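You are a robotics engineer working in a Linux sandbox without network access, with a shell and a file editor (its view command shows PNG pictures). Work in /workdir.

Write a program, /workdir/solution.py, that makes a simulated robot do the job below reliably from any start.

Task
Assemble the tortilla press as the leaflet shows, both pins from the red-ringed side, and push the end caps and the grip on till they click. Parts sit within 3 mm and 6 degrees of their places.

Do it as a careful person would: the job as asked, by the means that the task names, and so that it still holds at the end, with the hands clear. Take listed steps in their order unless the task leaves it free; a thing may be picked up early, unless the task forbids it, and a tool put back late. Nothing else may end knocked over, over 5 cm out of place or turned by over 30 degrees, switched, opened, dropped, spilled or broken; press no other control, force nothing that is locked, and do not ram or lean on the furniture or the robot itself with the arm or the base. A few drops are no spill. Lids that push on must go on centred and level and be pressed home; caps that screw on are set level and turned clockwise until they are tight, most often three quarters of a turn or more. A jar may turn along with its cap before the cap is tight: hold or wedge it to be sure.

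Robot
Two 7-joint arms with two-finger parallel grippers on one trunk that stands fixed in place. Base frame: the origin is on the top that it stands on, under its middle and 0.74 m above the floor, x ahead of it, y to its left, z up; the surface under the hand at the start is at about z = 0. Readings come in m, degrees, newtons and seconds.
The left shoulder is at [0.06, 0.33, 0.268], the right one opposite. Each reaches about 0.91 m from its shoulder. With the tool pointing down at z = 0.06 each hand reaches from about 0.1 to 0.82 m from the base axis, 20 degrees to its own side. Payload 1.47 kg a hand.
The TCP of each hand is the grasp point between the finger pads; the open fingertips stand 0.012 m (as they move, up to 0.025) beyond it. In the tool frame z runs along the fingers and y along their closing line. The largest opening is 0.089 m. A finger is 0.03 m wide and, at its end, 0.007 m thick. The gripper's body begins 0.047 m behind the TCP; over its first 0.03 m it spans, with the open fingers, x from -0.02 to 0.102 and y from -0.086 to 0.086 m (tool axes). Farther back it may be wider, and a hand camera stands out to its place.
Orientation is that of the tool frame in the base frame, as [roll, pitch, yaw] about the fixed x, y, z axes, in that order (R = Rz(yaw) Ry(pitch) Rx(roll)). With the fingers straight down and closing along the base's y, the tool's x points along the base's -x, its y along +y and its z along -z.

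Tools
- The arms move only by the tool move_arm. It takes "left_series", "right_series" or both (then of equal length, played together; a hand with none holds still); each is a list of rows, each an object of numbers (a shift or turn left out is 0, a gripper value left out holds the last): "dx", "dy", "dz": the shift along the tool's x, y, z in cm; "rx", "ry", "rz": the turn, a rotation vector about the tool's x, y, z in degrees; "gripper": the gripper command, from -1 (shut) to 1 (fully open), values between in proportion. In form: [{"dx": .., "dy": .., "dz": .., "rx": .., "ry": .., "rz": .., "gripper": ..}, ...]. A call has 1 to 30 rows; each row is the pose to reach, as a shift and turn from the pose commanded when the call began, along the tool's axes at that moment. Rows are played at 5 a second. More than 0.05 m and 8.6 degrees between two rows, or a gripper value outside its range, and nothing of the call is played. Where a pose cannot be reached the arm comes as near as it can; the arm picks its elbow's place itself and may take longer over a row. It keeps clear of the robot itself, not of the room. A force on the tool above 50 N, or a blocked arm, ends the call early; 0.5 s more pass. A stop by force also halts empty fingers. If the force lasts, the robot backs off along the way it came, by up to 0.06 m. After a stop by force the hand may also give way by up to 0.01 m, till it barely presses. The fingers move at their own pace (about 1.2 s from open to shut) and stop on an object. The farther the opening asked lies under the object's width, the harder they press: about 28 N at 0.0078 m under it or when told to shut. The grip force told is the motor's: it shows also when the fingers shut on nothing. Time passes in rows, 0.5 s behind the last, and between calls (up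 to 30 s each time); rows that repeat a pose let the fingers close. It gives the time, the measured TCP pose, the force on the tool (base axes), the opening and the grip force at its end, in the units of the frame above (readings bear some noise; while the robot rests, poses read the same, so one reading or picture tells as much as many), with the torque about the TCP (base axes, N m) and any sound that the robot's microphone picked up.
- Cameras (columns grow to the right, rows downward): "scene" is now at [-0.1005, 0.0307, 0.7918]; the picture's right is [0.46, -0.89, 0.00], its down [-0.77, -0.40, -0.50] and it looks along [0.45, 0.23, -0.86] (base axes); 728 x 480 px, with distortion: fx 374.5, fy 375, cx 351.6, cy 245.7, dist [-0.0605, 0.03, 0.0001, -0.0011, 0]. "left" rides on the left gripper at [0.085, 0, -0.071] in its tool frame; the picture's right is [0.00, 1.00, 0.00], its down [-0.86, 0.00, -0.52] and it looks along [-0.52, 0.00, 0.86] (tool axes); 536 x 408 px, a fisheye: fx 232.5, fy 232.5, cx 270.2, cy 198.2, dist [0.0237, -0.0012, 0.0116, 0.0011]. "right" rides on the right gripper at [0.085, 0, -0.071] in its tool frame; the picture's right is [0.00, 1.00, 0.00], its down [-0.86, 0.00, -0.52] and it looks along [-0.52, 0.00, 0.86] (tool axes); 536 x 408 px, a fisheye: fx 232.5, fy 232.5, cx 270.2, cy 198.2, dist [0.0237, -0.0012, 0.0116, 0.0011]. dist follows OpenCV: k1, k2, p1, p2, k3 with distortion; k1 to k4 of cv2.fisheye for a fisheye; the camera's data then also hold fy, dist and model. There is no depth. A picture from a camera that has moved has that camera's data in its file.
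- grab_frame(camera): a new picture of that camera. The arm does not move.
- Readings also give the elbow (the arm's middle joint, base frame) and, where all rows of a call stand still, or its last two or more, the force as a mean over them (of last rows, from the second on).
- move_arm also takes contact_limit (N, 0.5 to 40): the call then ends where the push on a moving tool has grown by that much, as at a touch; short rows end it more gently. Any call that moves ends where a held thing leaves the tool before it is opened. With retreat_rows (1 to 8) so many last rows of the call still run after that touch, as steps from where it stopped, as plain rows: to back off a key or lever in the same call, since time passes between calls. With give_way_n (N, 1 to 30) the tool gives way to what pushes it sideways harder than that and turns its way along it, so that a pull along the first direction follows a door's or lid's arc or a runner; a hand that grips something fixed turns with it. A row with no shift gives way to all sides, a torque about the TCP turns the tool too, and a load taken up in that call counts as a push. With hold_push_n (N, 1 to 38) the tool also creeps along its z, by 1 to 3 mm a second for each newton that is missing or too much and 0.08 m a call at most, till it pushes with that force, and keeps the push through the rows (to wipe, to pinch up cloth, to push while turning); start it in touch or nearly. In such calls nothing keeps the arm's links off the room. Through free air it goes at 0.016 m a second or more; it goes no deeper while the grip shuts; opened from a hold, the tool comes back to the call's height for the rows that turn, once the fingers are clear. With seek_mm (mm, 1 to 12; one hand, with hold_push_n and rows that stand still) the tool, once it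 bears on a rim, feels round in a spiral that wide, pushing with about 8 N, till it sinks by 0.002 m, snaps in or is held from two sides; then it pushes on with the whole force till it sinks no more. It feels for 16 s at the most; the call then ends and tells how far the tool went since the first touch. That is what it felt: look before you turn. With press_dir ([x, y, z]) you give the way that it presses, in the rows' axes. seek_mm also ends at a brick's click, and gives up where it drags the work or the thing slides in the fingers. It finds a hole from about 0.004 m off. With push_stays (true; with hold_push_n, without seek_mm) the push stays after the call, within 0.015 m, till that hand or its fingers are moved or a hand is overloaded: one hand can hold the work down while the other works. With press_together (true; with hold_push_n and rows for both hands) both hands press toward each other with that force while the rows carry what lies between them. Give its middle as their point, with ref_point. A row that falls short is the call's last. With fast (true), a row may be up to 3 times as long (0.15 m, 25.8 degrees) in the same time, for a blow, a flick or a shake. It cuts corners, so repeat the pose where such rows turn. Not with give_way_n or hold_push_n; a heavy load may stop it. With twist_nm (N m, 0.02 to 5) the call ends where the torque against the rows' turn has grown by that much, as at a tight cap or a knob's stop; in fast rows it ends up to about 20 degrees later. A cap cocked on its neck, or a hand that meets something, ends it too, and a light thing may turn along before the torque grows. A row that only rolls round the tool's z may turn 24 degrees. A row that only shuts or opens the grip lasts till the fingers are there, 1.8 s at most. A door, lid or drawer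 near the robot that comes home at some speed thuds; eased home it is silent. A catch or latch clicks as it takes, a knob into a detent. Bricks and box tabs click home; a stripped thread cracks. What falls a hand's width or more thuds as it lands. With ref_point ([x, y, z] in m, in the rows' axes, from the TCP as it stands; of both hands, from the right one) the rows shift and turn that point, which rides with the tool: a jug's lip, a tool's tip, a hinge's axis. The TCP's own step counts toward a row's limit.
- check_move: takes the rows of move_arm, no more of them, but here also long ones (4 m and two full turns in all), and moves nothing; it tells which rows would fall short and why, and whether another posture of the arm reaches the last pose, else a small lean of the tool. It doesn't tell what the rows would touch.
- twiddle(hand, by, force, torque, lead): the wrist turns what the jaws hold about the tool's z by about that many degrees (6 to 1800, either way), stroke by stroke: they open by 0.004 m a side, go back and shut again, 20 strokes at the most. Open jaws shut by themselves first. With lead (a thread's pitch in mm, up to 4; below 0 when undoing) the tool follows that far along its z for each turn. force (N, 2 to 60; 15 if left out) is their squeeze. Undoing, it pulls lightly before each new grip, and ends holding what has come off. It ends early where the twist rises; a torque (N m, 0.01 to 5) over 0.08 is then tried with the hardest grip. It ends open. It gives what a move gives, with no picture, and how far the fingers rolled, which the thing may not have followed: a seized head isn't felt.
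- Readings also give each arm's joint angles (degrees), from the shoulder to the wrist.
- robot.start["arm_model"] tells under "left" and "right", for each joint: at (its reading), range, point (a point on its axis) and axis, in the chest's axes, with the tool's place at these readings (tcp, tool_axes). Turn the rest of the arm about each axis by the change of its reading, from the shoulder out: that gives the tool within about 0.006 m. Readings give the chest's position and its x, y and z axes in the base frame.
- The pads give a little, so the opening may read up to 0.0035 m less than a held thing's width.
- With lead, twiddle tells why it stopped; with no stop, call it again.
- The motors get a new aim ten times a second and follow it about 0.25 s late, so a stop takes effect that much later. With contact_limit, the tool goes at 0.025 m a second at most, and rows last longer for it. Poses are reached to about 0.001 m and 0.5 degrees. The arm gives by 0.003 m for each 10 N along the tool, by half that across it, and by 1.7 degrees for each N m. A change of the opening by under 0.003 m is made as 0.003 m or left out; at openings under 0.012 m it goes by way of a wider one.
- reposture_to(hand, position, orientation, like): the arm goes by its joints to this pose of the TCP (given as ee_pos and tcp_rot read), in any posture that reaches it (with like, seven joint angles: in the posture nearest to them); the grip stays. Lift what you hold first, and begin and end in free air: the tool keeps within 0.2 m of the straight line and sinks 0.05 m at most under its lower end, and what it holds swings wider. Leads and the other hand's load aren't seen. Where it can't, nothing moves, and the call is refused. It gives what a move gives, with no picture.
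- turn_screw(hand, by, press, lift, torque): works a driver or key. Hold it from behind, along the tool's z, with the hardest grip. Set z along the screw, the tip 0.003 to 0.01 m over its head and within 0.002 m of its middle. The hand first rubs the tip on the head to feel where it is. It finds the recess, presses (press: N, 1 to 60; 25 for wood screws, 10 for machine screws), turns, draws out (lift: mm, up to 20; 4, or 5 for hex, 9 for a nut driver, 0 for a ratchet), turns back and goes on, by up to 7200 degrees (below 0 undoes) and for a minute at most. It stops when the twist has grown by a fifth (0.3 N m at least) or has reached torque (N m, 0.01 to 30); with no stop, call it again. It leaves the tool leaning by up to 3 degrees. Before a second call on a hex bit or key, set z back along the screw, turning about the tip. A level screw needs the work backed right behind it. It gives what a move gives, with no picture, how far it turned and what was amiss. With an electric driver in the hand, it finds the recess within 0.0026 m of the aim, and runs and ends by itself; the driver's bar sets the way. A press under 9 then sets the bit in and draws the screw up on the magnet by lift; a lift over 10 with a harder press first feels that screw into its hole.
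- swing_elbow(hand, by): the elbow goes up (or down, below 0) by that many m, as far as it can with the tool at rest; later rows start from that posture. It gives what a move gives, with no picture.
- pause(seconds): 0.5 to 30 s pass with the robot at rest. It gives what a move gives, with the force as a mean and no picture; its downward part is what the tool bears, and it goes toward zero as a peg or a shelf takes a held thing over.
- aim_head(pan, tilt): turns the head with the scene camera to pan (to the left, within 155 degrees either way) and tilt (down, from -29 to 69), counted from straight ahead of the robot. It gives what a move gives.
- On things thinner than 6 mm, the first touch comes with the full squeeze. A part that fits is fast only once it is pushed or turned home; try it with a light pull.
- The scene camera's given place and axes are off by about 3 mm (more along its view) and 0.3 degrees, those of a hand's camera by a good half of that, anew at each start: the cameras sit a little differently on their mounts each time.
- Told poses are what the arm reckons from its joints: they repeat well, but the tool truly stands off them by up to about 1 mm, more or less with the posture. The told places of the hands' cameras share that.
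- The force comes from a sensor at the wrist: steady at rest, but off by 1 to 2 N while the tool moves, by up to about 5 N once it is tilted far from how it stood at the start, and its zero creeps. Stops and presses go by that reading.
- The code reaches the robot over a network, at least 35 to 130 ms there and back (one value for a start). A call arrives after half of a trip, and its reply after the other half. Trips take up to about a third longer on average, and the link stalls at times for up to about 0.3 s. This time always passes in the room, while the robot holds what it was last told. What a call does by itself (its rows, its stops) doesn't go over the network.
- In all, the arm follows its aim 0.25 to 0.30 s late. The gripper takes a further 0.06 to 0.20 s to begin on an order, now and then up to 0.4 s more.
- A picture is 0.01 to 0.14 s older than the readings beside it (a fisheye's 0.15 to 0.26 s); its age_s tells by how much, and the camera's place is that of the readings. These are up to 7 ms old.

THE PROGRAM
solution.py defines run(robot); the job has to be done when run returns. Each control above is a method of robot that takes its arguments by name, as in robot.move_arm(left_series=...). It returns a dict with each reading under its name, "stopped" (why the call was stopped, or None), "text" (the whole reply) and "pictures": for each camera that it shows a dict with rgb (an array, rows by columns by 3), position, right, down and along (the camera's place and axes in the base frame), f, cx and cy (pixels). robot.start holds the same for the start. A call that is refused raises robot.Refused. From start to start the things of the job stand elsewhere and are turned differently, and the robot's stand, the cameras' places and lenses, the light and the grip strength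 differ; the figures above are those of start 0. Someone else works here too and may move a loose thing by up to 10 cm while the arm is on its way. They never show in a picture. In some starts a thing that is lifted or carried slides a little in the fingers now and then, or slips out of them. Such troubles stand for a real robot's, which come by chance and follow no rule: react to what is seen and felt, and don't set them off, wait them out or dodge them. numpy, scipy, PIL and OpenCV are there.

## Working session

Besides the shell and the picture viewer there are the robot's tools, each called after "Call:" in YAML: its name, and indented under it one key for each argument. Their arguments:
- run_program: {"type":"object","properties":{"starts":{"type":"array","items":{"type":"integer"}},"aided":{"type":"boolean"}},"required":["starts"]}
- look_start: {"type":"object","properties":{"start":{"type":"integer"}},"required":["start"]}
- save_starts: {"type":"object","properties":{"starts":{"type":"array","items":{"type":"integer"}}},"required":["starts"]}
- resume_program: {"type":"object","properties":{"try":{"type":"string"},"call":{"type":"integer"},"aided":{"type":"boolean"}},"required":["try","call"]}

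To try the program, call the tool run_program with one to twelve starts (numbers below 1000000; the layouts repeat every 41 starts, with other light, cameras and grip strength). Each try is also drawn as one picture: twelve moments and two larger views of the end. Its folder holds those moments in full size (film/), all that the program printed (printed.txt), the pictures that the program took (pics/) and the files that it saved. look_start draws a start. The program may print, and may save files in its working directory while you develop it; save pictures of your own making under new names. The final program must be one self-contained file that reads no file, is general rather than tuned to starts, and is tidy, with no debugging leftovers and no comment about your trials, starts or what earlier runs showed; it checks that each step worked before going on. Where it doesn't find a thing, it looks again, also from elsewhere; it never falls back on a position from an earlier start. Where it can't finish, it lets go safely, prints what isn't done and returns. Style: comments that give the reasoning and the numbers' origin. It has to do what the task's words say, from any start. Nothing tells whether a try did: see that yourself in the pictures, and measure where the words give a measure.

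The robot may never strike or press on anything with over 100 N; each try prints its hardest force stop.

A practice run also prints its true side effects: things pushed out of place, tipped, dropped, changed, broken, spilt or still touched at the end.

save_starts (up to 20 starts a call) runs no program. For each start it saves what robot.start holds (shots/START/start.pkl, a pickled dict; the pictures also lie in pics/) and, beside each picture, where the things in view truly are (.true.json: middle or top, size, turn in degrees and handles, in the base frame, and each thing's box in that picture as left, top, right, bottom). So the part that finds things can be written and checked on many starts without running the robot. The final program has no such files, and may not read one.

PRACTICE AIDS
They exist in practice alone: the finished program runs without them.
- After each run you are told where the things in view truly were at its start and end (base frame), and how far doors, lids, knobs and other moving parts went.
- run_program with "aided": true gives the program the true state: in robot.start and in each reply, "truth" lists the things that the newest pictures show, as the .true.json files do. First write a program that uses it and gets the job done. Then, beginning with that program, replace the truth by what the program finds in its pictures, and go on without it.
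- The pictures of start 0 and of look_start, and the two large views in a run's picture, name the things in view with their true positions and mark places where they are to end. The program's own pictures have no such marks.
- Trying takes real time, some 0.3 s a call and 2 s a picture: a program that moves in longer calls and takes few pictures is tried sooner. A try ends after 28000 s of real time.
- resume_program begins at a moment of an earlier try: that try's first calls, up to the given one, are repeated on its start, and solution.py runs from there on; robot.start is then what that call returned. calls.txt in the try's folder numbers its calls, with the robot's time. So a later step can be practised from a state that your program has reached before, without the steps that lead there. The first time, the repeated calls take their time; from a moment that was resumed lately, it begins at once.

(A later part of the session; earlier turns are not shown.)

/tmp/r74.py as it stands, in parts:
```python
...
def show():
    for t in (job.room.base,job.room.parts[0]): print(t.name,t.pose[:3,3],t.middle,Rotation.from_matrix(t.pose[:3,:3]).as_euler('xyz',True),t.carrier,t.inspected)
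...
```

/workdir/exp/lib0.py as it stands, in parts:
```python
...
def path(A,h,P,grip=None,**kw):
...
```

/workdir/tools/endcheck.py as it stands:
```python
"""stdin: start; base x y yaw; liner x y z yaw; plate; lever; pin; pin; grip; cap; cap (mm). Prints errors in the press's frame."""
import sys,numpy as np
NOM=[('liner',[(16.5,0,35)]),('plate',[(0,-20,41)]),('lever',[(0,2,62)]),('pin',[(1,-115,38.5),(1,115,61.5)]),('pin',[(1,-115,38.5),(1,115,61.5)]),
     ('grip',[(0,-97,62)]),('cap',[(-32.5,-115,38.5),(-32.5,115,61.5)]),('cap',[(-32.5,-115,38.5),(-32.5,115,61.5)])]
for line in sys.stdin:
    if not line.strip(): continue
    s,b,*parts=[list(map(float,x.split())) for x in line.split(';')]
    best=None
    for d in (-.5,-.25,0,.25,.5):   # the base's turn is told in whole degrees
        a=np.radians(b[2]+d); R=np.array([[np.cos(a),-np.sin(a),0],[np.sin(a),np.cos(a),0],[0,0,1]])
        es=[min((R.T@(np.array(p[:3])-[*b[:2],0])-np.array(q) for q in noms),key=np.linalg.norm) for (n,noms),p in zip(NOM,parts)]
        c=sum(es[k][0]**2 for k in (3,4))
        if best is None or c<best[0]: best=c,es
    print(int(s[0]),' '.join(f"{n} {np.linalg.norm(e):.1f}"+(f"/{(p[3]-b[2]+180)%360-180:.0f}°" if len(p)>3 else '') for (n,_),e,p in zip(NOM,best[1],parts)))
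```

Call:
run_program:
  starts: [424,425,426,427,428,429,430,431,432,433,434,435]

```text
start 424: the program ran to its end; ended at 467 s after 271 calls; force stops 0; side effects: none; picture: runs/052_start424/film.png
truly, at the start (base frame, m): tortilla press base middle [0.315, -0.271, 0.036], turned -90.0 degrees; press liner middle [0.386, -0.465, 0.011], turned 178.0 degrees; pressing plate middle [0.211, -0.06, 0.013], turned -76.0 degrees; press lever middle [0.385, 0.106, 0.008], turned -97.0 degrees; press pin middle [0.437, -0.648, 0.02], turned 11.0 degrees; press pin middle [0.494, -0.636, 0.02], turned -169.0 degrees; lever grip middle [0.491, 0.168, 0.011], turned -105.0 degrees; end cap middle [0.189, -0.508, 0.01], turned -62.0 degrees; end cap middle [0.329, -0.595, 0.01], turned -125.0 degrees; stove front left knob middle [0.186, -0.985, 0.117], turned to 180.0 degrees (shut 180.0, open 0.0); leaflet middle [0.641, -0.259, 0.133], turned -100.0 degrees
truly, at the end (base frame, m): tortilla press base middle [0.353, -0.123, 0.036], turned -85.0 degrees; press liner middle [0.353, -0.14, 0.035], turned -84.0 degrees; pressing plate middle [0.333, -0.124, 0.041], turned -85.0 degrees; press lever middle [0.355, -0.123, 0.062], turned -85.0 degrees; press pin middle [0.238, -0.133, 0.038], turned 5.0 degrees; press pin middle [0.468, -0.114, 0.062], turned -174.0 degrees; lever grip middle [0.256, -0.132, 0.062], turned -85.0 degrees; end cap middle [0.235, -0.1, 0.038], turned -175.0 degrees; leaflet middle [0.641, -0.259, 0.133], turned -100.0 degrees
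truly, parts that move: stove front left knob turns from 180 (shut) to 0 (open) degrees: 180 at the start, 180 to 180 on the way, 180 at the end
Done: the press is assembled.

start 425: the program ran to its end; ended at 463 s after 283 calls; force stops 0; side effects: none; picture: runs/052_start425/film.png
truly, at the start (base frame, m): tortilla press base middle [0.391, -0.154, 0.036], turned -82.0 degrees; press liner middle [0.389, -0.36, 0.011], turned -180.0 degrees; pressing plate middle [0.439, 0.071, 0.013], turned 0.0 degrees; press lever middle [0.407, 0.217, 0.008], turned -94.0 degrees; press pin middle [0.5, -0.523, 0.02], turned -5.0 degrees; press pin middle [0.559, -0.528, 0.02], turned 175.0 degrees; lever grip middle [0.357, 0.298, 0.011], turned -65.0 degrees; end cap middle [0.259, -0.376, 0.01], turned -96.0 degrees; end cap middle [0.217, -0.52, 0.01], turned -95.0 degrees; leaflet middle [0.661, -0.228, 0.133], turned -86.0 degrees; pin rest middle [0.53, -0.519, 0.011], turned -95.0 degrees
truly, at the end (base frame, m): tortilla press base middle [0.394, -0.153, 0.036], turned -82.0 degrees; press liner middle [0.396, -0.169, 0.035], turned -82.0 degrees; pressing plate middle [0.374, -0.156, 0.041], turned -83.0 degrees; press lever middle [0.396, -0.153, 0.062], turned -82.0 degrees; press pin middle [0.28, -0.169, 0.039], turned 8.0 degrees; press pin middle [0.509, -0.139, 0.062], turned -171.0 degrees; lever grip middle [0.298, -0.166, 0.062], turned -82.0 degrees; end cap middle [0.276, -0.136, 0.038], turned 8.0 degrees; end cap middle [0.504, -0.106, 0.062], turned 1.0 degrees; pin rest middle [0.53, -0.518, 0.011], turned -96.0 degrees; leaflet middle [0.661, -0.228, 0.133], turned -86.0 degrees
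truly, parts that move: stove front left knob turns from 180 (shut) to 0 (open) degrees: 180 at the start, 180 to 180 on the way, 180 at the end
Done: the press is assembled.

start 426: the program ran to its end; ended at 552 s after 313 calls; force stops 0; side effects: none; picture: runs/052_start426/film.png
truly, at the start (base frame, m): tortilla press base middle [0.385, 0.039, 0.036], turned 88.0 degrees; press liner middle [0.433, -0.161, 0.011], turned -180.0 degrees; pressing plate middle [0.368, 0.243, 0.013], turned -87.0 degrees; press lever middle [0.345, 0.405, 0.008], turned -92.0 degrees; press pin middle [0.437, -0.339, 0.02], turned -24.0 degrees; press pin middle [0.491, -0.363, 0.02], turned 156.0 degrees; lever grip middle [0.491, 0.496, 0.011], turned -66.0 degrees; end cap middle [0.205, -0.235, 0.01], turned -71.0 degrees; end cap middle [0.254, -0.232, 0.01], turned -105.0 degrees; leaflet middle [0.662, -0.048, 0.133], turned -94.0 degrees; pin rest middle [0.467, -0.345, 0.011], turned -114.0 degrees
truly, at the end (base frame, m): tortilla press base middle [0.384, 0.039, 0.036], turned 88.0 degrees; press liner middle [0.385, 0.054, 0.035], turned 88.0 degrees; pressing plate middle [0.404, 0.038, 0.041], turned 88.0 degrees; press lever middle [0.382, 0.039, 0.062], turned 88.0 degrees; press pin middle [0.499, 0.037, 0.038], turned 178.0 degrees; press pin middle [0.269, 0.043, 0.062], turned -1.0 degrees; lever grip middle [0.481, 0.036, 0.062], turned 88.0 degrees; end cap middle [0.267, 0.01, 0.062], turned 175.0 degrees; end cap middle [0.498, 0.003, 0.038], turned 179.0 degrees; pin rest middle [0.467, -0.345, 0.011], turned -115.0 degrees; leaflet middle [0.662, -0.048, 0.133], turned -94.0 degrees
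truly, parts that move: stove front left knob turns from 180 (shut) to 0 (open) degrees: 180 at the start, 180 to 180 on the way, 180 at the end
Done: the press is assembled.

start 427: the program ran to its end; ended at 511 s after 311 calls; force stops 0; side effects: none; picture: runs/052_start427/film.png
truly, at the start (base frame, m): tortilla press base middle [0.354, -0.136, 0.036], turned -43.0 degrees; press liner middle [0.479, -0.301, 0.011], turned -124.0 degrees; pressing plate middle [0.207, 0.014, 0.013], turned 138.0 degrees; press lever middle [0.153, 0.142, 0.008], turned -40.0 degrees; press pin middle [0.683, -0.379, 0.02], turned 27.0 degrees; press pin middle [0.735, -0.352, 0.02], turned -153.0 degrees; lever grip middle [0.039, 0.141, 0.011], turned -31.0 degrees; end cap middle [0.529, -0.456, 0.01], turned -27.0 degrees; end cap middle [0.599, -0.494, 0.01], turned -41.0 degrees; leaflet middle [0.602, 0.034, 0.133], turned -48.0 degrees
truly, at the end (base frame, m): tortilla press base middle [0.355, -0.133, 0.036], turned -43.0 degrees; press liner middle [0.366, -0.145, 0.035], turned -43.0 degrees; pressing plate middle [0.342, -0.148, 0.041], turned -44.0 degrees; press lever middle [0.357, -0.132, 0.062], turned -43.0 degrees; press pin middle [0.435, -0.05, 0.062], turned 47.0 degrees; press pin middle [0.277, -0.218, 0.038], turned -133.0 degrees; lever grip middle [0.289, -0.204, 0.062], turned -43.0 degrees; end cap middle [0.41, -0.027, 0.062], turned -133.0 degrees; end cap middle [0.253, -0.195, 0.038], turned -133.0 degrees; leaflet middle [0.602, 0.034, 0.133], turned -48.0 degrees
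truly, parts that move: stove front left knob turns from 180 (shut) to 0 (open) degrees: 180 at the start, 180 to 180 on the way, 180 at the end
Done: the press is assembled.

start 428: the program ran to its end; ended at 683 s after 402 calls; force stops 0; side effects: none; picture: runs/052_start428/film.png
truly, at the start (base frame, m): tortilla press base middle [0.305, 0.262, 0.036], turned -103.0 degrees; press liner middle [0.293, 0.036, 0.011], turned 180.0 degrees; pressing plate middle [0.356, 0.485, 0.013], turned 88.0 degrees; press lever middle [0.333, 0.609, 0.008], turned -89.0 degrees; press pin middle [0.391, -0.106, 0.02], turned 11.0 degrees; press pin middle [0.449, -0.095, 0.02], turned -169.0 degrees; lever grip middle [0.293, 0.679, 0.011], turned -98.0 degrees; end cap middle [0.096, -0.079, 0.01], turned -98.0 degrees; end cap middle [0.214, -0.141, 0.01], turned -87.0 degrees; pin rest middle [0.419, -0.095, 0.011], turned -79.0 degrees; leaflet middle [0.584, 0.25, 0.133], turned -90.0 degrees
truly, at the end (base frame, m): tortilla press base middle [0.311, 0.144, 0.036], turned -75.0 degrees; press liner middle [0.314, 0.129, 0.035], turned -74.0 degrees; pressing plate middle [0.291, 0.138, 0.041], turned -75.0 degrees; press lever middle [0.311, 0.144, 0.062], turned -74.0 degrees; press pin middle [0.2, 0.112, 0.039], turned 15.0 degrees; press pin middle [0.422, 0.173, 0.062], turned -162.0 degrees; lever grip middle [0.216, 0.117, 0.062], turned -74.0 degrees; end cap middle [0.412, 0.205, 0.062], turned -155.0 degrees; end cap middle [0.191, 0.145, 0.039], turned 15.0 degrees; pin rest middle [0.419, -0.094, 0.011], turned -79.0 degrees
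truly, parts that move: stove front left knob turns from 180 (shut) to 0 (open) degrees: 180 at the start, 180 to 180 on the way, 180 at the end
Mishap: the cap didn't stay on the press
Done: the press is assembled.

start 429: the program ran to its end; ended at 539 s after 308 calls; force stops 0; side effects: none; picture: runs/052_start429/film.png
truly, at the start (base frame, m): tortilla press base middle [0.311, 0.24, 0.036], turned -85.0 degrees; press liner middle [0.289, 0.04, 0.011], turned -180.0 degrees; pressing plate middle [0.272, 0.46, 0.013], turned 77.0 degrees; press lever middle [0.372, 0.598, 0.008], turned -95.0 degrees; press pin middle [0.429, -0.106, 0.02], turned -31.0 degrees; press pin middle [0.48, -0.137, 0.02], turned 149.0 degrees; lever grip middle [0.394, 0.673, 0.011], turned -112.0 degrees; end cap middle [0.151, -0.099, 0.01], turned -69.0 degrees; end cap middle [0.135, -0.017, 0.01], turned -109.0 degrees; leaflet middle [0.573, 0.287, 0.133], turned -89.0 degrees; pin rest middle [0.458, -0.116, 0.011], turned -121.0 degrees
truly, at the end (base frame, m): tortilla press base middle [0.315, 0.165, 0.036], turned -72.0 degrees; press liner middle [0.319, 0.15, 0.035], turned -73.0 degrees; pressing plate middle [0.295, 0.159, 0.041], turned -73.0 degrees; press lever middle [0.316, 0.165, 0.062], turned -72.0 degrees; press pin middle [0.205, 0.128, 0.039], turned 18.0 degrees; press pin middle [0.425, 0.198, 0.061], turned -162.0 degrees; lever grip middle [0.221, 0.135, 0.062], turned -72.0 degrees; end cap middle [0.195, 0.161, 0.039], turned 18.0 degrees; end cap middle [0.415, 0.23, 0.061], turned -162.0 degrees; pin rest middle [0.458, -0.116, 0.011], turned -121.0 degrees; leaflet middle [0.573, 0.287, 0.133], turned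 -89.0 degrees
truly, parts that move: stove front left knob turns from 180 (shut) to 0 (open) degrees: 180 at the start, 180 to 180 on the way, 180 at the end
Done: the press is assembled.

start 430: the program ran to its end; ended at 537 s after 318 calls; force stops 0; side effects: none; picture: runs/052_start430/film.png
truly, at the start (base frame, m): tortilla press base middle [0.252, -0.21, 0.036], turned -95.0 degrees; press liner middle [0.255, -0.415, 0.011], turned 176.0 degrees; pressing plate middle [0.218, 0.011, 0.013], turned -2.0 degrees; press lever middle [0.253, 0.154, 0.008], turned -96.0 degrees; press pin middle [0.378, -0.571, 0.02], turned 6.0 degrees; press pin middle [0.436, -0.564, 0.02], turned -173.0 degrees; lever grip middle [0.306, 0.213, 0.011], turned -91.0 degrees; end cap middle [0.228, -0.566, 0.01], turned -55.0 degrees; end cap middle [0.288, -0.595, 0.01], turned -122.0 degrees; leaflet middle [0.496, -0.116, 0.133], turned -90.0 degrees; stove front left knob middle [0.036, -0.935, 0.117], turned to 180.0 degrees (shut 180.0, open 0.0)
truly, at the end (base frame, m): tortilla press base middle [0.255, -0.176, 0.036], turned -123.0 degrees; press liner middle [0.245, -0.19, 0.035], turned -123.0 degrees; pressing plate middle [0.239, -0.165, 0.041], turned -123.0 degrees; press lever middle [0.256, -0.176, 0.062], turned -123.0 degrees; press pin middle [0.158, -0.114, 0.038], turned -33.0 degrees; press pin middle [0.351, -0.24, 0.061], turned 147.0 degrees; lever grip middle [0.173, -0.122, 0.062], turned -123.0 degrees; end cap middle [0.37, -0.212, 0.061], turned 147.0 degrees; end cap middle [0.177, -0.086, 0.038], turned 147.0 degrees; pin rest middle [0.407, -0.56, 0.011], turned -84.0 degrees; leaflet middle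 [0.496, -0.116, 0.133], turned -90.0 degrees
truly, parts that move: stove front left knob turns from 180 (shut) to 0 (open) degrees: 180 at the start, 180 to 180 on the way, 180 at the end
Done: the press is assembled.

start 431: the program ran to its end; ended at 537 s after 342 calls; force stops 0; side effects: none; picture: runs/052_start431/film.png
truly, at the start (base frame, m): tortilla press base middle [0.373, -0.151, 0.036], turned -43.0 degrees; press liner middle [0.529, -0.263, 0.011], turned -135.0 degrees; pressing plate middle [0.249, 0.041, 0.013], turned 47.0 degrees; press lever middle [0.169, 0.19, 0.008], turned -50.0 degrees; press pin middle [0.682, -0.343, 0.02], turned 42.0 degrees; press pin middle [0.725, -0.303, 0.02], turned -137.0 degrees; lever grip middle [0.032, 0.156, 0.011], turned -15.0 degrees; end cap middle [0.384, -0.387, 0.01], turned -76.0 degrees; end cap middle [0.528, -0.485, 0.01], turned -32.0 degrees; leaflet middle [0.64, -0.007, 0.133], turned -49.0 degrees; pin rest middle [0.699, -0.318, 0.011], turned -47.0 degrees
truly, at the end (base frame, m): tortilla press base middle [0.374, -0.148, 0.036], turned -44.0 degrees; press liner middle [0.385, -0.159, 0.035], turned -44.0 degrees; pressing plate middle [0.36, -0.163, 0.041], turned -44.0 degrees; press lever middle [0.376, -0.147, 0.062], turned -44.0 degrees; press pin middle [0.295, -0.232, 0.038], turned 46.0 degrees; press pin middle [0.455, -0.067, 0.061], turned -134.0 degrees; lever grip middle [0.307, -0.219, 0.062], turned -44.0 degrees; end cap middle [0.271, -0.209, 0.038], turned -134.0 degrees; end cap middle [0.431, -0.043, 0.061], turned -134.0 degrees; leaflet middle [0.64, -0.007, 0.133], turned -49.0 degrees
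truly, parts that move: stove front left knob turns from 180 (shut) to 0 (open) degrees: 180 at the start, 180 to 180 on the way, 180 at the end
Mishap: the left elbow came too near the wall
Done: the press is assembled.

start 432: the program ran to its end; ended at 442 s after 263 calls; force stops 0; side effects: none; picture: runs/052_start432/film.png
truly, at the start (base frame, m): tortilla press base middle [0.44, -0.161, 0.036], turned -90.0 degrees; press liner middle [0.426, -0.364, 0.011], turned -177.0 degrees; pressing plate middle [0.431, 0.05, 0.013], turned -99.0 degrees; press lever middle [0.317, 0.195, 0.008], turned -90.0 degrees; press pin middle [0.408, -0.541, 0.02], turned 22.0 degrees; press pin middle [0.463, -0.519, 0.02], turned -158.0 degrees; lever grip middle [0.318, 0.274, 0.011], turned -77.0 degrees; end cap middle [0.295, -0.383, 0.01], turned -113.0 degrees; end cap middle [0.278, -0.453, 0.01], turned -114.0 degrees; stove front left knob middle [0.186, -0.885, 0.117], turned to 180.0 degrees (shut 180.0, open 0.0); leaflet middle [0.684, -0.15, 0.133], turned -90.0 degrees; pin rest middle [0.433, -0.524, 0.011], turned -68.0 degrees
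truly, at the end (base frame, m): tortilla press base middle [0.444, -0.161, 0.036], turned -89.0 degrees; press liner middle [0.444, -0.176, 0.035], turned -89.0 degrees; pressing plate middle [0.424, -0.161, 0.041], turned -89.0 degrees; press lever middle [0.445, -0.16, 0.062], turned -89.0 degrees; press pin middle [0.329, -0.164, 0.038], turned 1.0 degrees; press pin middle [0.559, -0.16, 0.062], turned -179.0 degrees; lever grip middle [0.346, -0.162, 0.062], turned -89.0 degrees; end cap middle [0.559, -0.127, 0.062], turned -179.0 degrees; end cap middle [0.329, -0.13, 0.038], turned 1.0 degrees; leaflet middle [0.684, -0.15, 0.133], turned -90.0 degrees
truly, parts that move: stove front left knob turns from 180 (shut) to 0 (open) degrees: 180 at the start, 180 to 180 on the way, 180 at the end
Done: the press is assembled.

start 433: the program ran to its end; ended at 458 s after 267 calls; force stops 0; side effects: none; picture: runs/052_start433/film.png
truly, at the start (base frame, m): tortilla press base middle [0.262, 0.253, 0.036], turned -94.0 degrees; press liner middle [0.276, 0.053, 0.011], turned -174.0 degrees; pressing plate middle [0.204, 0.479, 0.013], turned -90.0 degrees; press lever middle [0.198, 0.597, 0.008], turned -90.0 degrees; press pin middle [0.439, -0.069, 0.02], turned 18.0 degrees; press pin middle [0.495, -0.051, 0.02], turned -162.0 degrees; lever grip middle [0.398, 0.671, 0.011], turned -86.0 degrees; end cap middle [0.128, -0.029, 0.01], turned -68.0 degrees; end cap middle [0.238, -0.152, 0.01], turned -90.0 degrees; pin rest middle [0.465, -0.054, 0.011], turned -72.0 degrees; leaflet middle [0.552, 0.364, 0.133], turned -86.0 degrees
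truly, at the end (base frame, m): tortilla press base middle [0.309, 0.135, 0.036], turned -81.0 degrees; press liner middle [0.311, 0.12, 0.035], turned -81.0 degrees; pressing plate middle [0.288, 0.133, 0.041], turned -80.0 degrees; press lever middle [0.309, 0.135, 0.062], turned -80.0 degrees; press pin middle [0.195, 0.115, 0.039], turned 9.0 degrees; press pin middle [0.422, 0.153, 0.062], turned -168.0 degrees; lever grip middle [0.212, 0.118, 0.062], turned -80.0 degrees; end cap middle [0.416, 0.186, 0.062], turned -103.0 degrees; end cap middle [0.19, 0.148, 0.039], turned 9.0 degrees; pin rest middle [0.465, -0.054, 0.011], turned -72.0 degrees
truly, parts that move: stove front left knob turns from 180 (shut) to 0 (open) degrees: 180 at the start, 180 to 180 on the way, 180 at the end
Done: the press is assembled.

start 434: the program ran to its end; ended at 506 s after 295 calls; force stops 0; side effects: none; picture: runs/052_start434/film.png
truly, at the start (base frame, m): tortilla press base middle [0.301, 0.246, 0.036], turned -90.0 degrees; press liner middle [0.267, 0.037, 0.011], turned 176.0 degrees; pressing plate middle [0.358, 0.46, 0.013], turned -85.0 degrees; press lever middle [0.345, 0.62, 0.008], turned -90.0 degrees; press pin middle [0.346, -0.157, 0.02], turned 35.0 degrees; press pin middle [0.395, -0.123, 0.02], turned -145.0 degrees; lever grip middle [0.287, 0.672, 0.011], turned -114.0 degrees; end cap middle [0.25, -0.088, 0.01], turned -106.0 degrees; end cap middle [0.212, -0.174, 0.01], turned -89.0 degrees; leaflet middle [0.584, 0.25, 0.133], turned -90.0 degrees; pin rest middle [0.367, -0.134, 0.011], turned -55.0 degrees
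truly, at the end (base frame, m): tortilla press base middle [0.346, 0.091, 0.036], turned -94.0 degrees; press liner middle [0.344, 0.075, 0.035], turned -93.0 degrees; pressing plate middle [0.325, 0.092, 0.041], turned -94.0 degrees; press lever middle [0.346, 0.09, 0.062], turned -93.0 degrees; press pin middle [0.46, 0.082, 0.062], turned -4.0 degrees; press pin middle [0.231, 0.096, 0.038], turned 176.0 degrees; lever grip middle [0.248, 0.096, 0.062], turned -93.0 degrees; end cap middle [0.233, 0.13, 0.038], turned 175.0 degrees; pin rest middle [0.366, -0.135, 0.011], turned -55.0 degrees; leaflet middle [0.584, 0.25, 0.133], turned -90.0 degrees
Done: the press is assembled.

start 435: the program ran to its end; ended at 500 s after 311 calls; force stops 0; side effects: none; picture: runs/052_start435/film.png
truly, at the start (base frame, m): tortilla press base middle [0.389, -0.116, 0.036], turned -43.0 degrees; press liner middle [0.488, -0.306, 0.011], turned -132.0 degrees; pressing plate middle [0.212, 0.037, 0.013], turned -47.0 degrees; press lever middle [0.178, 0.186, 0.008], turned -46.0 degrees; press pin middle [0.692, -0.332, 0.02], turned 69.0 degrees; press pin middle [0.713, -0.277, 0.02], turned -111.0 degrees; lever grip middle [0.077, 0.162, 0.011], turned -47.0 degrees; end cap middle [0.529, -0.464, 0.01], turned -9.0 degrees; end cap middle [0.592, -0.435, 0.01], turned -61.0 degrees; leaflet middle [0.613, 0.058, 0.133], turned -46.0 degrees; pin rest middle [0.697, -0.302, 0.011], turned -21.0 degrees
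truly, at the end (base frame, m): tortilla press base middle [0.391, -0.113, 0.036], turned -43.0 degrees; press liner middle [0.403, -0.124, 0.035], turned -44.0 degrees; pressing plate middle [0.377, -0.127, 0.041], turned -44.0 degrees; press lever middle [0.392, -0.112, 0.062], turned -43.0 degrees; press pin middle [0.312, -0.197, 0.038], turned 47.0 degrees; press pin middle [0.471, -0.031, 0.061], turned -133.0 degrees; lever grip middle [0.325, -0.184, 0.062], turned -43.0 degrees; end cap middle [0.447, -0.007, 0.061], turned -134.0 degrees; end cap middle [0.288, -0.174, 0.038], turned 47.0 degrees; leaflet middle [0.613, 0.058, 0.133], turned -46.0 degrees
truly, parts that move: stove front left knob turns from 180 (shut) to 0 (open) degrees: 180 at the start, 180 to 180 on the way, 180 at the end
Mishap: the lever slipped out of the fingers
Done: the press is assembled.
```

```bash
cd /workdir && export OMP_NUM_THREADS=1 OPENBLAS_NUM_THREADS=1 && python3 tools/endcheck.py <<'EOF'
424; 353 -123 -85; 353 -140 35 -84; 333 -124 41 -85; 355 -123 62 -85; 238 -133 38; 468 -114 62; 256 -132 62 -85; 235 -100 38
425; 394 -153 -82; 396 -169 35 -82; 374 -156 41 -83; 396 -153 62 -82; 280 -169 39; 509 -139 62; 298 -166 62 -82; 276 -136 38; 504 -106 62
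426; 384 39 88; 385 54 35 88; 404 38 41 88; 382 39 62 88; 499 37 38; 269 43 62; 481 36 62 88; 267 10 62; 498 3 38
427; 355 -133 -43; 366 -145 35 -43; 342 -148 41 -44; 357 -132 62 -43; 435 -50 62; 277 -218 38; 289 -204 62 -43; 410 -27 62; 253 -195 38
428; 311 144 -75; 314 129 35 -74; 291 138 41 -75; 311 144 62 -74; 200 112 39; 422 173 62; 216 117 62 -74; 412 205 62; 191 145 39
429; 315 165 -72; 319 150 35 -73; 295 159 41 -73; 316 165 62 -72; 205 128 39; 425 198 61; 221 135 62 -72; 195 161 39; 415 230 61
430; 255 -176 -123; 245 -190 35 -123; 239 -165 41 -123; 256 -176 62 -123; 158 -114 38; 351 -240 61; 173 -122 62 -123; 370 -212 61; 177 -86 38
431; 374 -148 -44; 385 -159 35 -44; 360 -163 41 -44; 376 -147 62 -44; 295 -232 38; 455 -67 61; 307 -219 62 -44; 271 -209 38; 431 -43 61
432; 444 -161 -89; 444 -176 35 -89; 424 -161 41 -89; 445 -160 62 -89; 329 -164 38; 559 -160 62; 346 -162 62 -89; 559 -127 62; 329 -130 38
433; 309 135 -81; 311 120 35 -81; 288 133 41 -80; 309 135 62 -80; 195 115 39; 422 153 62; 212 118 62 -80; 416 186 62; 190 148 39
434; 346 91 -94; 344 75 35 -93; 325 92 41 -94; 346 90 62 -93; 460 82 62; 231 96 38; 248 96 62 -93; 233 130 38
435; 391 -113 -43; 403 -124 35 -44; 377 -127 41 -44; 392 -112 62 -43; 312 -197 38; 471 -31 61; 325 -184 62 -43; 447 -7 61; 288 -174 38
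EOF
ls runs/052_start433 runs/052_start433/film; ls runs/052_start433/pics | tail -12; cat tools/zoomsheet.py | head -30; tail -30 runs/052_start433/calls.txt
```

```text
424 liner 1.5/1° plate 0.7/0° lever 0.2/0° pin 0.9 pin 0.8 grip 1.0/0° cap 0.9
425 liner 0.4/0° plate 0.4/-1° lever 0.3/0° pin 0.5 pin 1.0 grip 0.4/0° cap 0.6 cap 0.6
426 liner 1.6/0° plate 0.5/0° lever 0.1/0° pin 0.5 pin 0.5 grip 0.5/0° cap 1.4 cap 0.7
427 liner 1.2/0° plate 0.8/-1° lever 0.8/0° pin 0.7 pin 0.7 grip 0.6/0° cap 0.5 cap 0.9
428 liner 1.6/1° plate 1.0/0° lever 2.0/1° pin 1.0 pin 0.6 grip 2.1/1° cap 1.6 cap 0.7
429 liner 1.3/-1° plate 1.0/-1° lever 1.1/0° pin 1.4 pin 1.2 grip 1.7/0° cap 0.8 cap 1.2
430 liner 1.0/0° plate 0.7/0° lever 1.3/0° pin 0.6 pin 0.6 grip 1.2/0° cap 1.1 cap 0.7
431 liner 1.0/0° plate 0.6/0° lever 0.8/0° pin 0.8 pin 1.2 grip 1.3/0° cap 1.0 cap 0.8
432 liner 1.5/0° plate 0.3/0° lever 1.4/0° pin 0.5 pin 0.5 grip 1.2/0° cap 0.9 cap 0.9
433 liner 1.5/0° plate 1.8/1° lever 2.0/1° pin 0.9 pin 0.8 grip 1.7/1° cap 1.2 cap 0.5
434 liner 1.1/1° plate 1.1/0° lever 2.2/1° pin 1.3 pin 1.1 grip 1.5/1° cap 0.7
435 liner 0.4/-1° plate 0.6/-1° lever 0.6/0° pin 0.8 pin 0.9 grip 1.0/0° cap 0.7 cap 0.6
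runs/052_start433:
calls.txt
film
film.png
pics
printed.txt
solution.py

runs/052_start433/film:
00_0s.png
01_12s.png
02_50s.png
03_69s.png
04_94s.png
05_118s.png
06_159s.png
07_201s.png
08_254s.png
09_302s.png
10_374s.png
11_458s.png
267_left.json
267_left.png
269_left.json
269_left.png
273_right.json
273_right.png
278_left.json
278_left.png
297_left.json
297_left.png
303_left.json
303_left.png
"""zoomsheet.py RUN:START n... : centre crops of hand pictures, 4 to a row, into /tmp/show.png"""
import sys,glob,os
from PIL import Image,ImageDraw
d=f'/workdir/runs/{int(sys.argv[1].split(":")[0]):03d}_start{sys.argv[1].split(":")[1]}/pics/'
fs=[glob.glob(d+f'{int(n):03d}_*.png')[0] for n in sys.argv[2:]]; W=Image.new('RGB',(400*4,400*((len(fs)+3)//4)))
for k,f in enumerate(fs):
    i=Image.open(f).convert('RGB').crop((120,0,420,300)).resize((400,400),Image.LANCZOS); ImageDraw.Draw(i).text((3,3),os.path.basename(f),fill='yellow'); W.paste(i,(400*(k%4),400*(k//4)))
W.save('/tmp/show.png')
238 413.4 s move_arm
239 414.8 s move_arm
240 415.7 s move_arm
241 415.8 s grab_frame
242 417.7 s move_arm
243 419.7 s move_arm
244 422.6 s move_arm
245 424.4 s move_arm
246 425.9 s move_arm
247 426.9 s move_arm
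248 428.1 s move_arm
249 429.8 s move_arm
250 431.2 s move_arm
251 432.7 s move_arm
252 434.7 s move_arm
253 436.2 s move_arm
254 438.2 s move_arm
255 440.3 s move_arm
256 442.4 s move_arm
257 443.6 s swing_elbow
258 445.4 s move_arm
259 445.5 s grab_frame
260 447.1 s move_arm
261 449.2 s move_arm
262 451.1 s move_arm
263 452.9 s move_arm
264 454.8 s move_arm
265 454.9 s grab_frame
266 456.6 s move_arm
267 458.3 s move_arm
```

View /workdir/runs/052_start433/film.png

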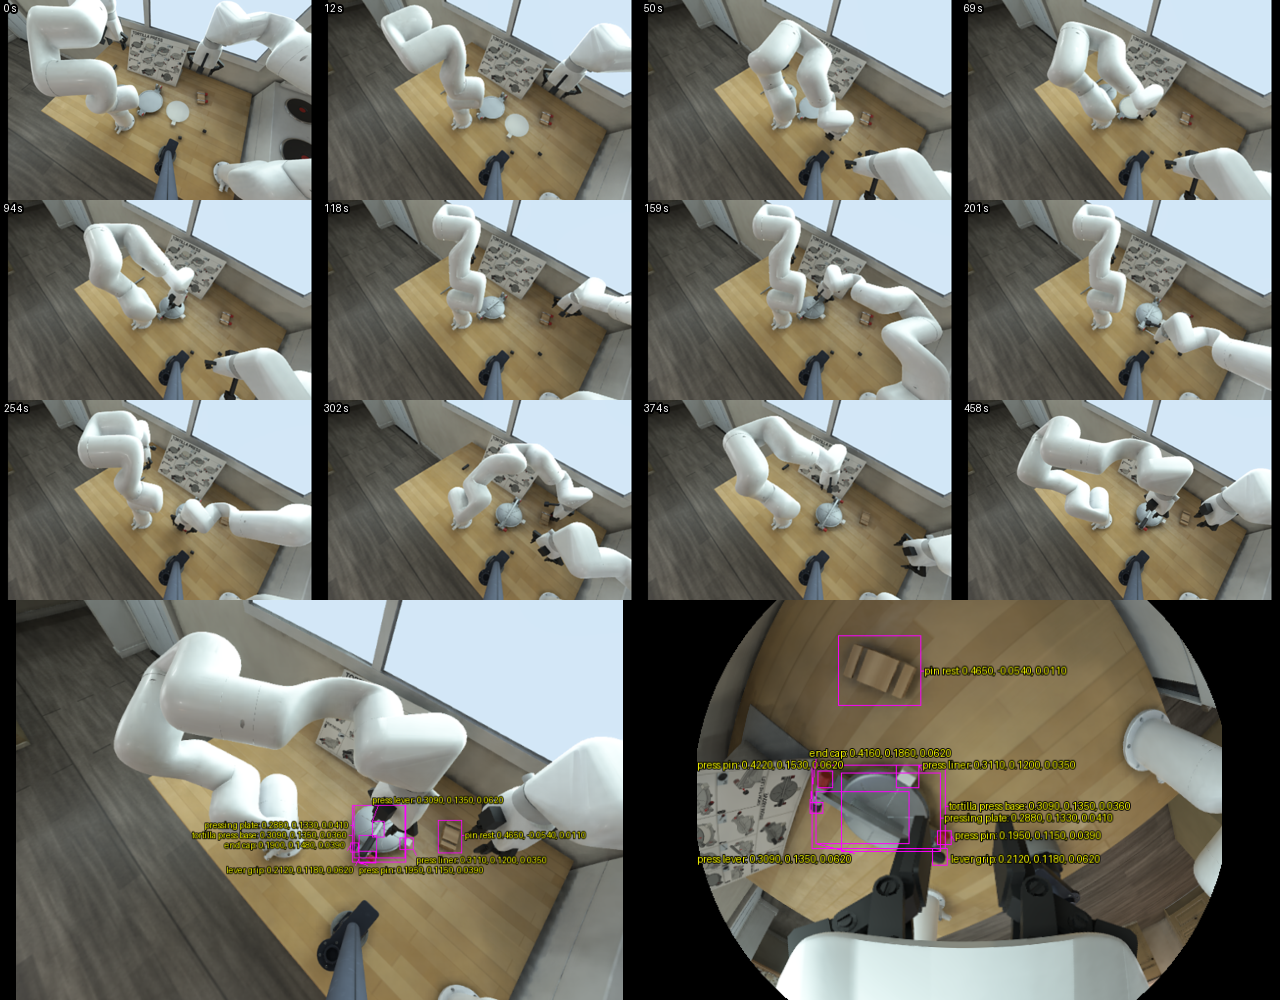

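```bash
cd /workdir && for s in 433 424 434; do echo $s; ls runs/052_start$s/pics | grep png | tail -10 | tr '\n' ' '; echo; done
python3 - <<'EOF'
import glob,os
from PIL import Image,ImageDraw
W=Image.new('RGB',(536*3,408*3))
for r,s in enumerate((433,424,434)):
    fs=sorted(glob.glob(f'/workdir/runs/052_start{s}/pics/*.png'))[-3:]
    for k,f in enumerate(fs):
        i=Image.open(f).convert('RGB').resize((536,408)); ImageDraw.Draw(i).text((3,3),f'{s} '+os.path.basename(f),fill='yellow'); W.paste(i,(536*k,408*r))
W.save('/tmp/show.png')
EOF
```

```text
433
235_left.png 239_left.png 242_left.png 255_left.png 267_left.png 269_left.png 273_right.png 278_left.png 297_left.png 303_left.png 
424
255_right.png 258_right.png 261_right.png 271_left.png 279_left.png 282_left.png 286_right.png 290_left.png 304_left.png 307_left.png 
434
276_left.png 280_left.png 283_left.png 295_left.png 305_left.png 308_left.png 312_right.png 316_left.png 330_left.png 333_left.png 
```

View /tmp/show.png

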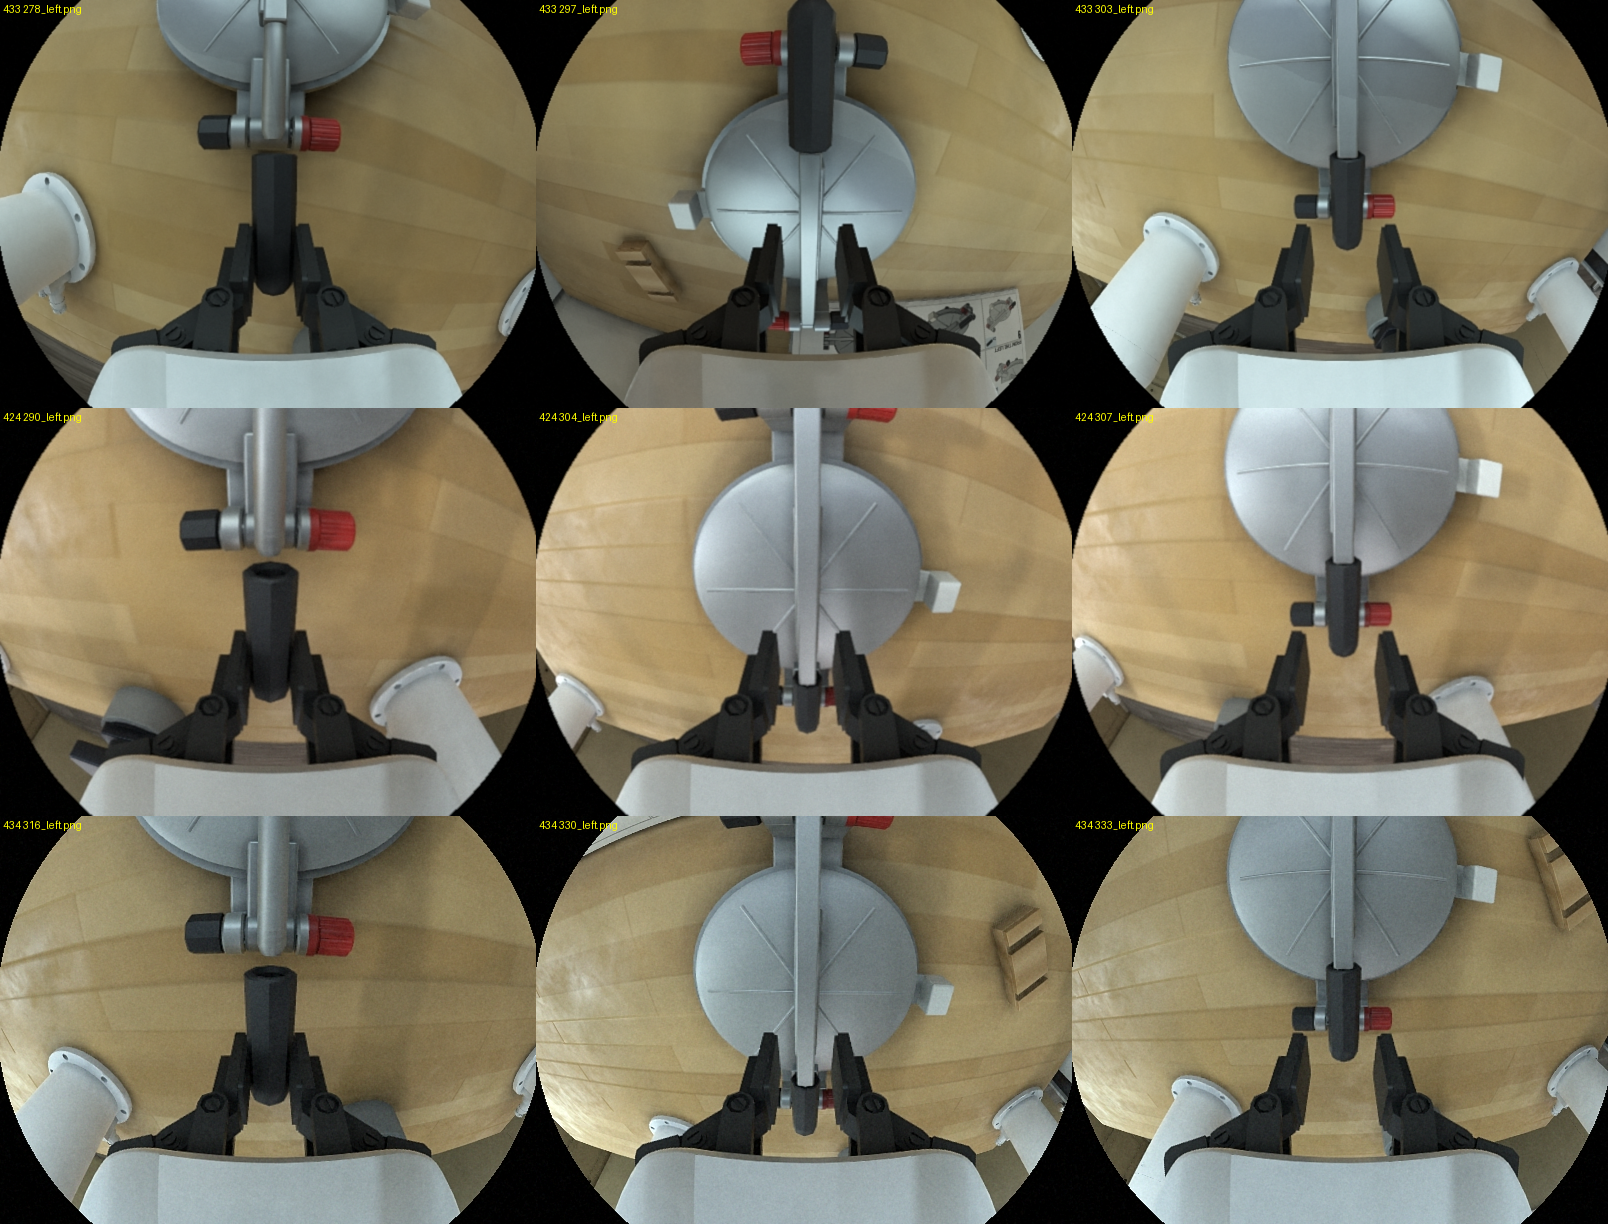

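```bash
cd /workdir && python3 - <<'EOF'
import glob,os
from PIL import Image,ImageDraw
W=Image.new('RGB',(536*3,408*3))
for r,(s,ns) in enumerate(((433,(235,239,242)),(424,(255,258,261)),(434,(276,280,283)))):
    for k,n in enumerate(ns):
        f=glob.glob(f'/workdir/runs/052_start{s}/pics/{n:03d}_*.png')[0]
        i=Image.open(f).convert('RGB').resize((536,408)); ImageDraw.Draw(i).text((3,3),f'{s} '+os.path.basename(f),fill='yellow'); W.paste(i,(536*k,408*r))
W.save('/tmp/show.png')
EOF
cat runs/052_start428/printed.txt runs/052_start431/printed.txt runs/052_start435/printed.txt
```

```text
Mishap: the cap didn't stay on the press
Done: the press is assembled.
Mishap: the left elbow came too near the wall
Done: the press is assembled.
Mishap: the lever slipped out of the fingers
Done: the press is assembled.
```

View /tmp/show.png

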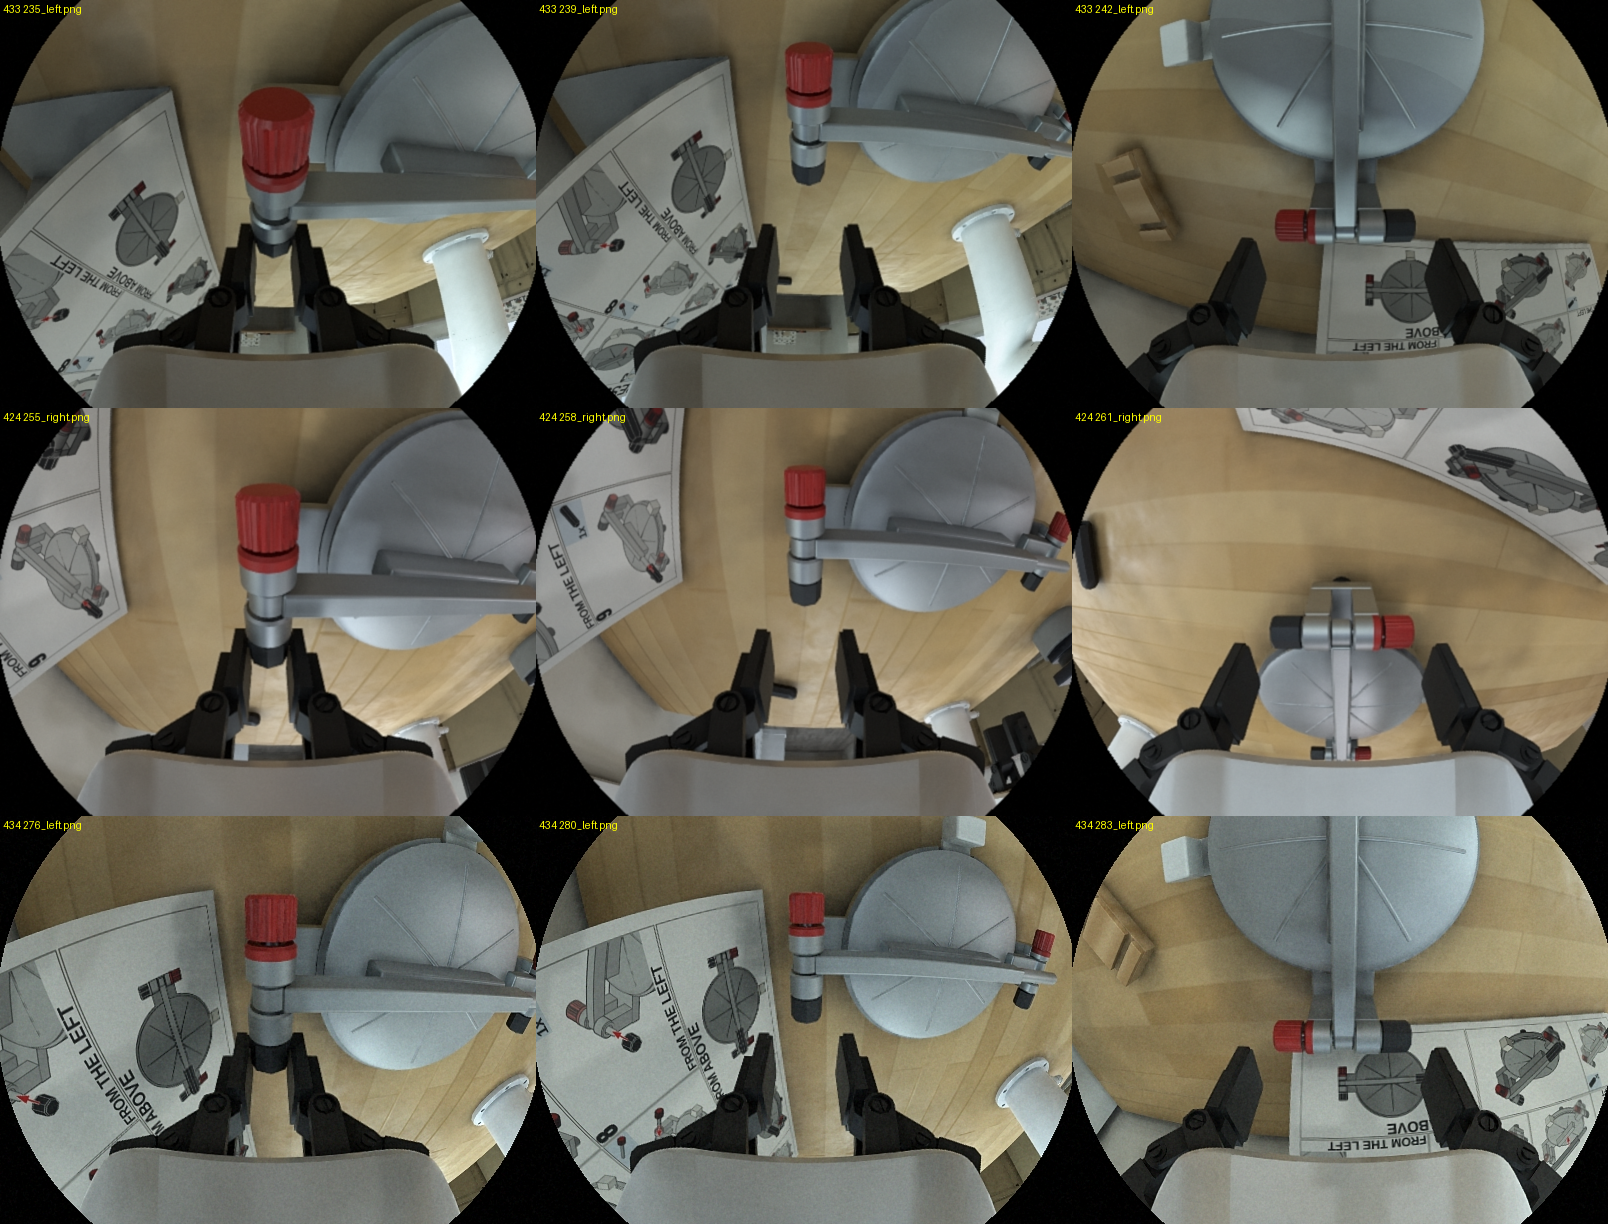

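```bash
cd /workdir && python3 - <<'EOF'
import glob,os
from PIL import Image,ImageDraw
W=Image.new('RGB',(536*3,408*2))
d='/workdir/runs/052_start433/pics/'
for k,n in enumerate((255,267,269,273)):
    f=glob.glob(d+f'{n:03d}_*.png')[0]
    i=Image.open(f).convert('RGB').resize((536,408)); ImageDraw.Draw(i).text((3,3),'433 '+os.path.basename(f),fill='yellow'); W.paste(i,(536*(k%3),408*(k//3)))
i=Image.open(d+'297_left.png').convert('RGB').crop((215,280,335,371)).resize((536,408),Image.LANCZOS); W.paste(i,(536,408))
i=Image.open('/workdir/runs/052_start433/film.png').convert('RGB').crop((780,740,900,831)).resize((536,408),Image.LANCZOS); W.paste(i,(1072,408))
W.save('/tmp/show.png')
EOF
grep -n "elbow came too near" -B25 -A8 solution.py | head -80; ls runs/052_start428/pics | grep png | tr '\n' ' '
```

```text
1158-            poses = self.route(goal, np.linspace(least, most, 1 + round((most - least) / 0.025)), self.other.gripping)
1159-            swept = Posture(self.side, poses[::2] + [goal] + list(then), most).balls()
1160-            if not self.other.gripping and apart(swept, self.other.posture.balls()).min() < 0.05:
1161-                self.other.retire(swept)
1162-            if self.travel(poses, opening, halt_if_wound=not (last or self.wound)):
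1163-                return
1164-
1165-    def travel(self, poses, opening=None, halt_if_wound=False):
1166-        """Turning swings the elbow out by up to 35 mm a row, where the planning doesn't expect it. So a way is
1167-        gone in legs of eight rows at most, and fewer near the wall, and the elbow is raised again after each."""
1168-        while len(poses):
1169-            had = self.elbow_room
1170-            leg = np.array_split(poses, np.ceil(len(poses) / int(np.clip(1 + had / 0.035, 1, 8))))[0]
1171-            arrived, poses = self.follow(leg, opening), poses[len(leg):]
1172-            # In free air the sensor shows up to 5 N of error, and the plate's 5 N of weight.
1173-            touched = self.link.readings["stopped"] or self.push > (13 if self.load else 8)
1174-            natural = Posture(self.side, self.pose)
1175-            astray = natural.elbow[0] - self.reading("elbow")
1176-            if np.linalg.norm(astray) > (0.06 if self.elbow_room < 0.04 else 0.1) and abs(natural.roll[0]) < 160:
1177-                self.link.call("swing_elbow", hand=self.side, by=float(abs(astray[2]) + 0.01))
1178-            if touched:
1179-                self.met = self.pose[:3, 3]
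1180-                raise Mishap(f"the {self.side} hand met something on its way")
1181-            if len(poses) and self.elbow_room < min(had, 0):
1182-                self.room.missed[self.side].append(poses[-1])
1183:                raise Mishap(f"the {self.side} elbow came too near the wall")
1184-            if len(poses) and halt_if_wound and self.wound:
1185-                return False
1186-        if not arrived:
1187-            raise Mishap(f"the {self.side} hand didn't get where it should")
1188-        return True
1189-
1190-    def retire(self, shunned, radii=(0.26, 0.36), heights=(0.16, 0.28)):
1191-        """Goes to a free place nearby, at one of the radii and heights, some 0.1 m from the shunned balls."""
000_left.png 000_right.png 000_scene.png 001_left.png 002_right.png 004_scene.png 006_scene.png 008_scene.png 012_left.png 016_left.png 019_right.png 023_right.png 032_left.png 043_left.png 046_left.png 052_left.png 055_left.png 067_left.png 069_left.png 075_left.png 079_left.png 082_left.png 085_left.png 088_right.png 090_right.png 094_right.png 096_right.png 098_right.png 101_right.png 104_right.png 114_left.png 126_right.png 140_right.png 148_left.png 156_left.png 158_left.png 164_left.png 166_right.png 175_right.png 177_right.png 185_right.png 191_left.png 199_left.png 201_left.png 204_left.png 207_left.png 209_left.png 211_left.png 214_left.png 217_left.png 227_right.png 231_right.png 237_right.png 246_right.png 248_right.png 251_right.png 253_right.png 256_right.png 264_right.png 271_right.png 273_right.png 281_right.png 284_right.png 290_right.png 293_right.png 300_right.png 302_right.png 305_right.png 309_right.png 312_right.png 321_left.png 331_left.png 333_left.png 338_left.png 342_left.png 348_left.png 350_left.png 357_left.png 364_left.png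 373_left.png 375_left.png 378_left.png 382_left.png 385_left.png 396_left.png 408_left.png 410_left.png 415_right.png 419_left.png 437_left.png 444_left.png 
```

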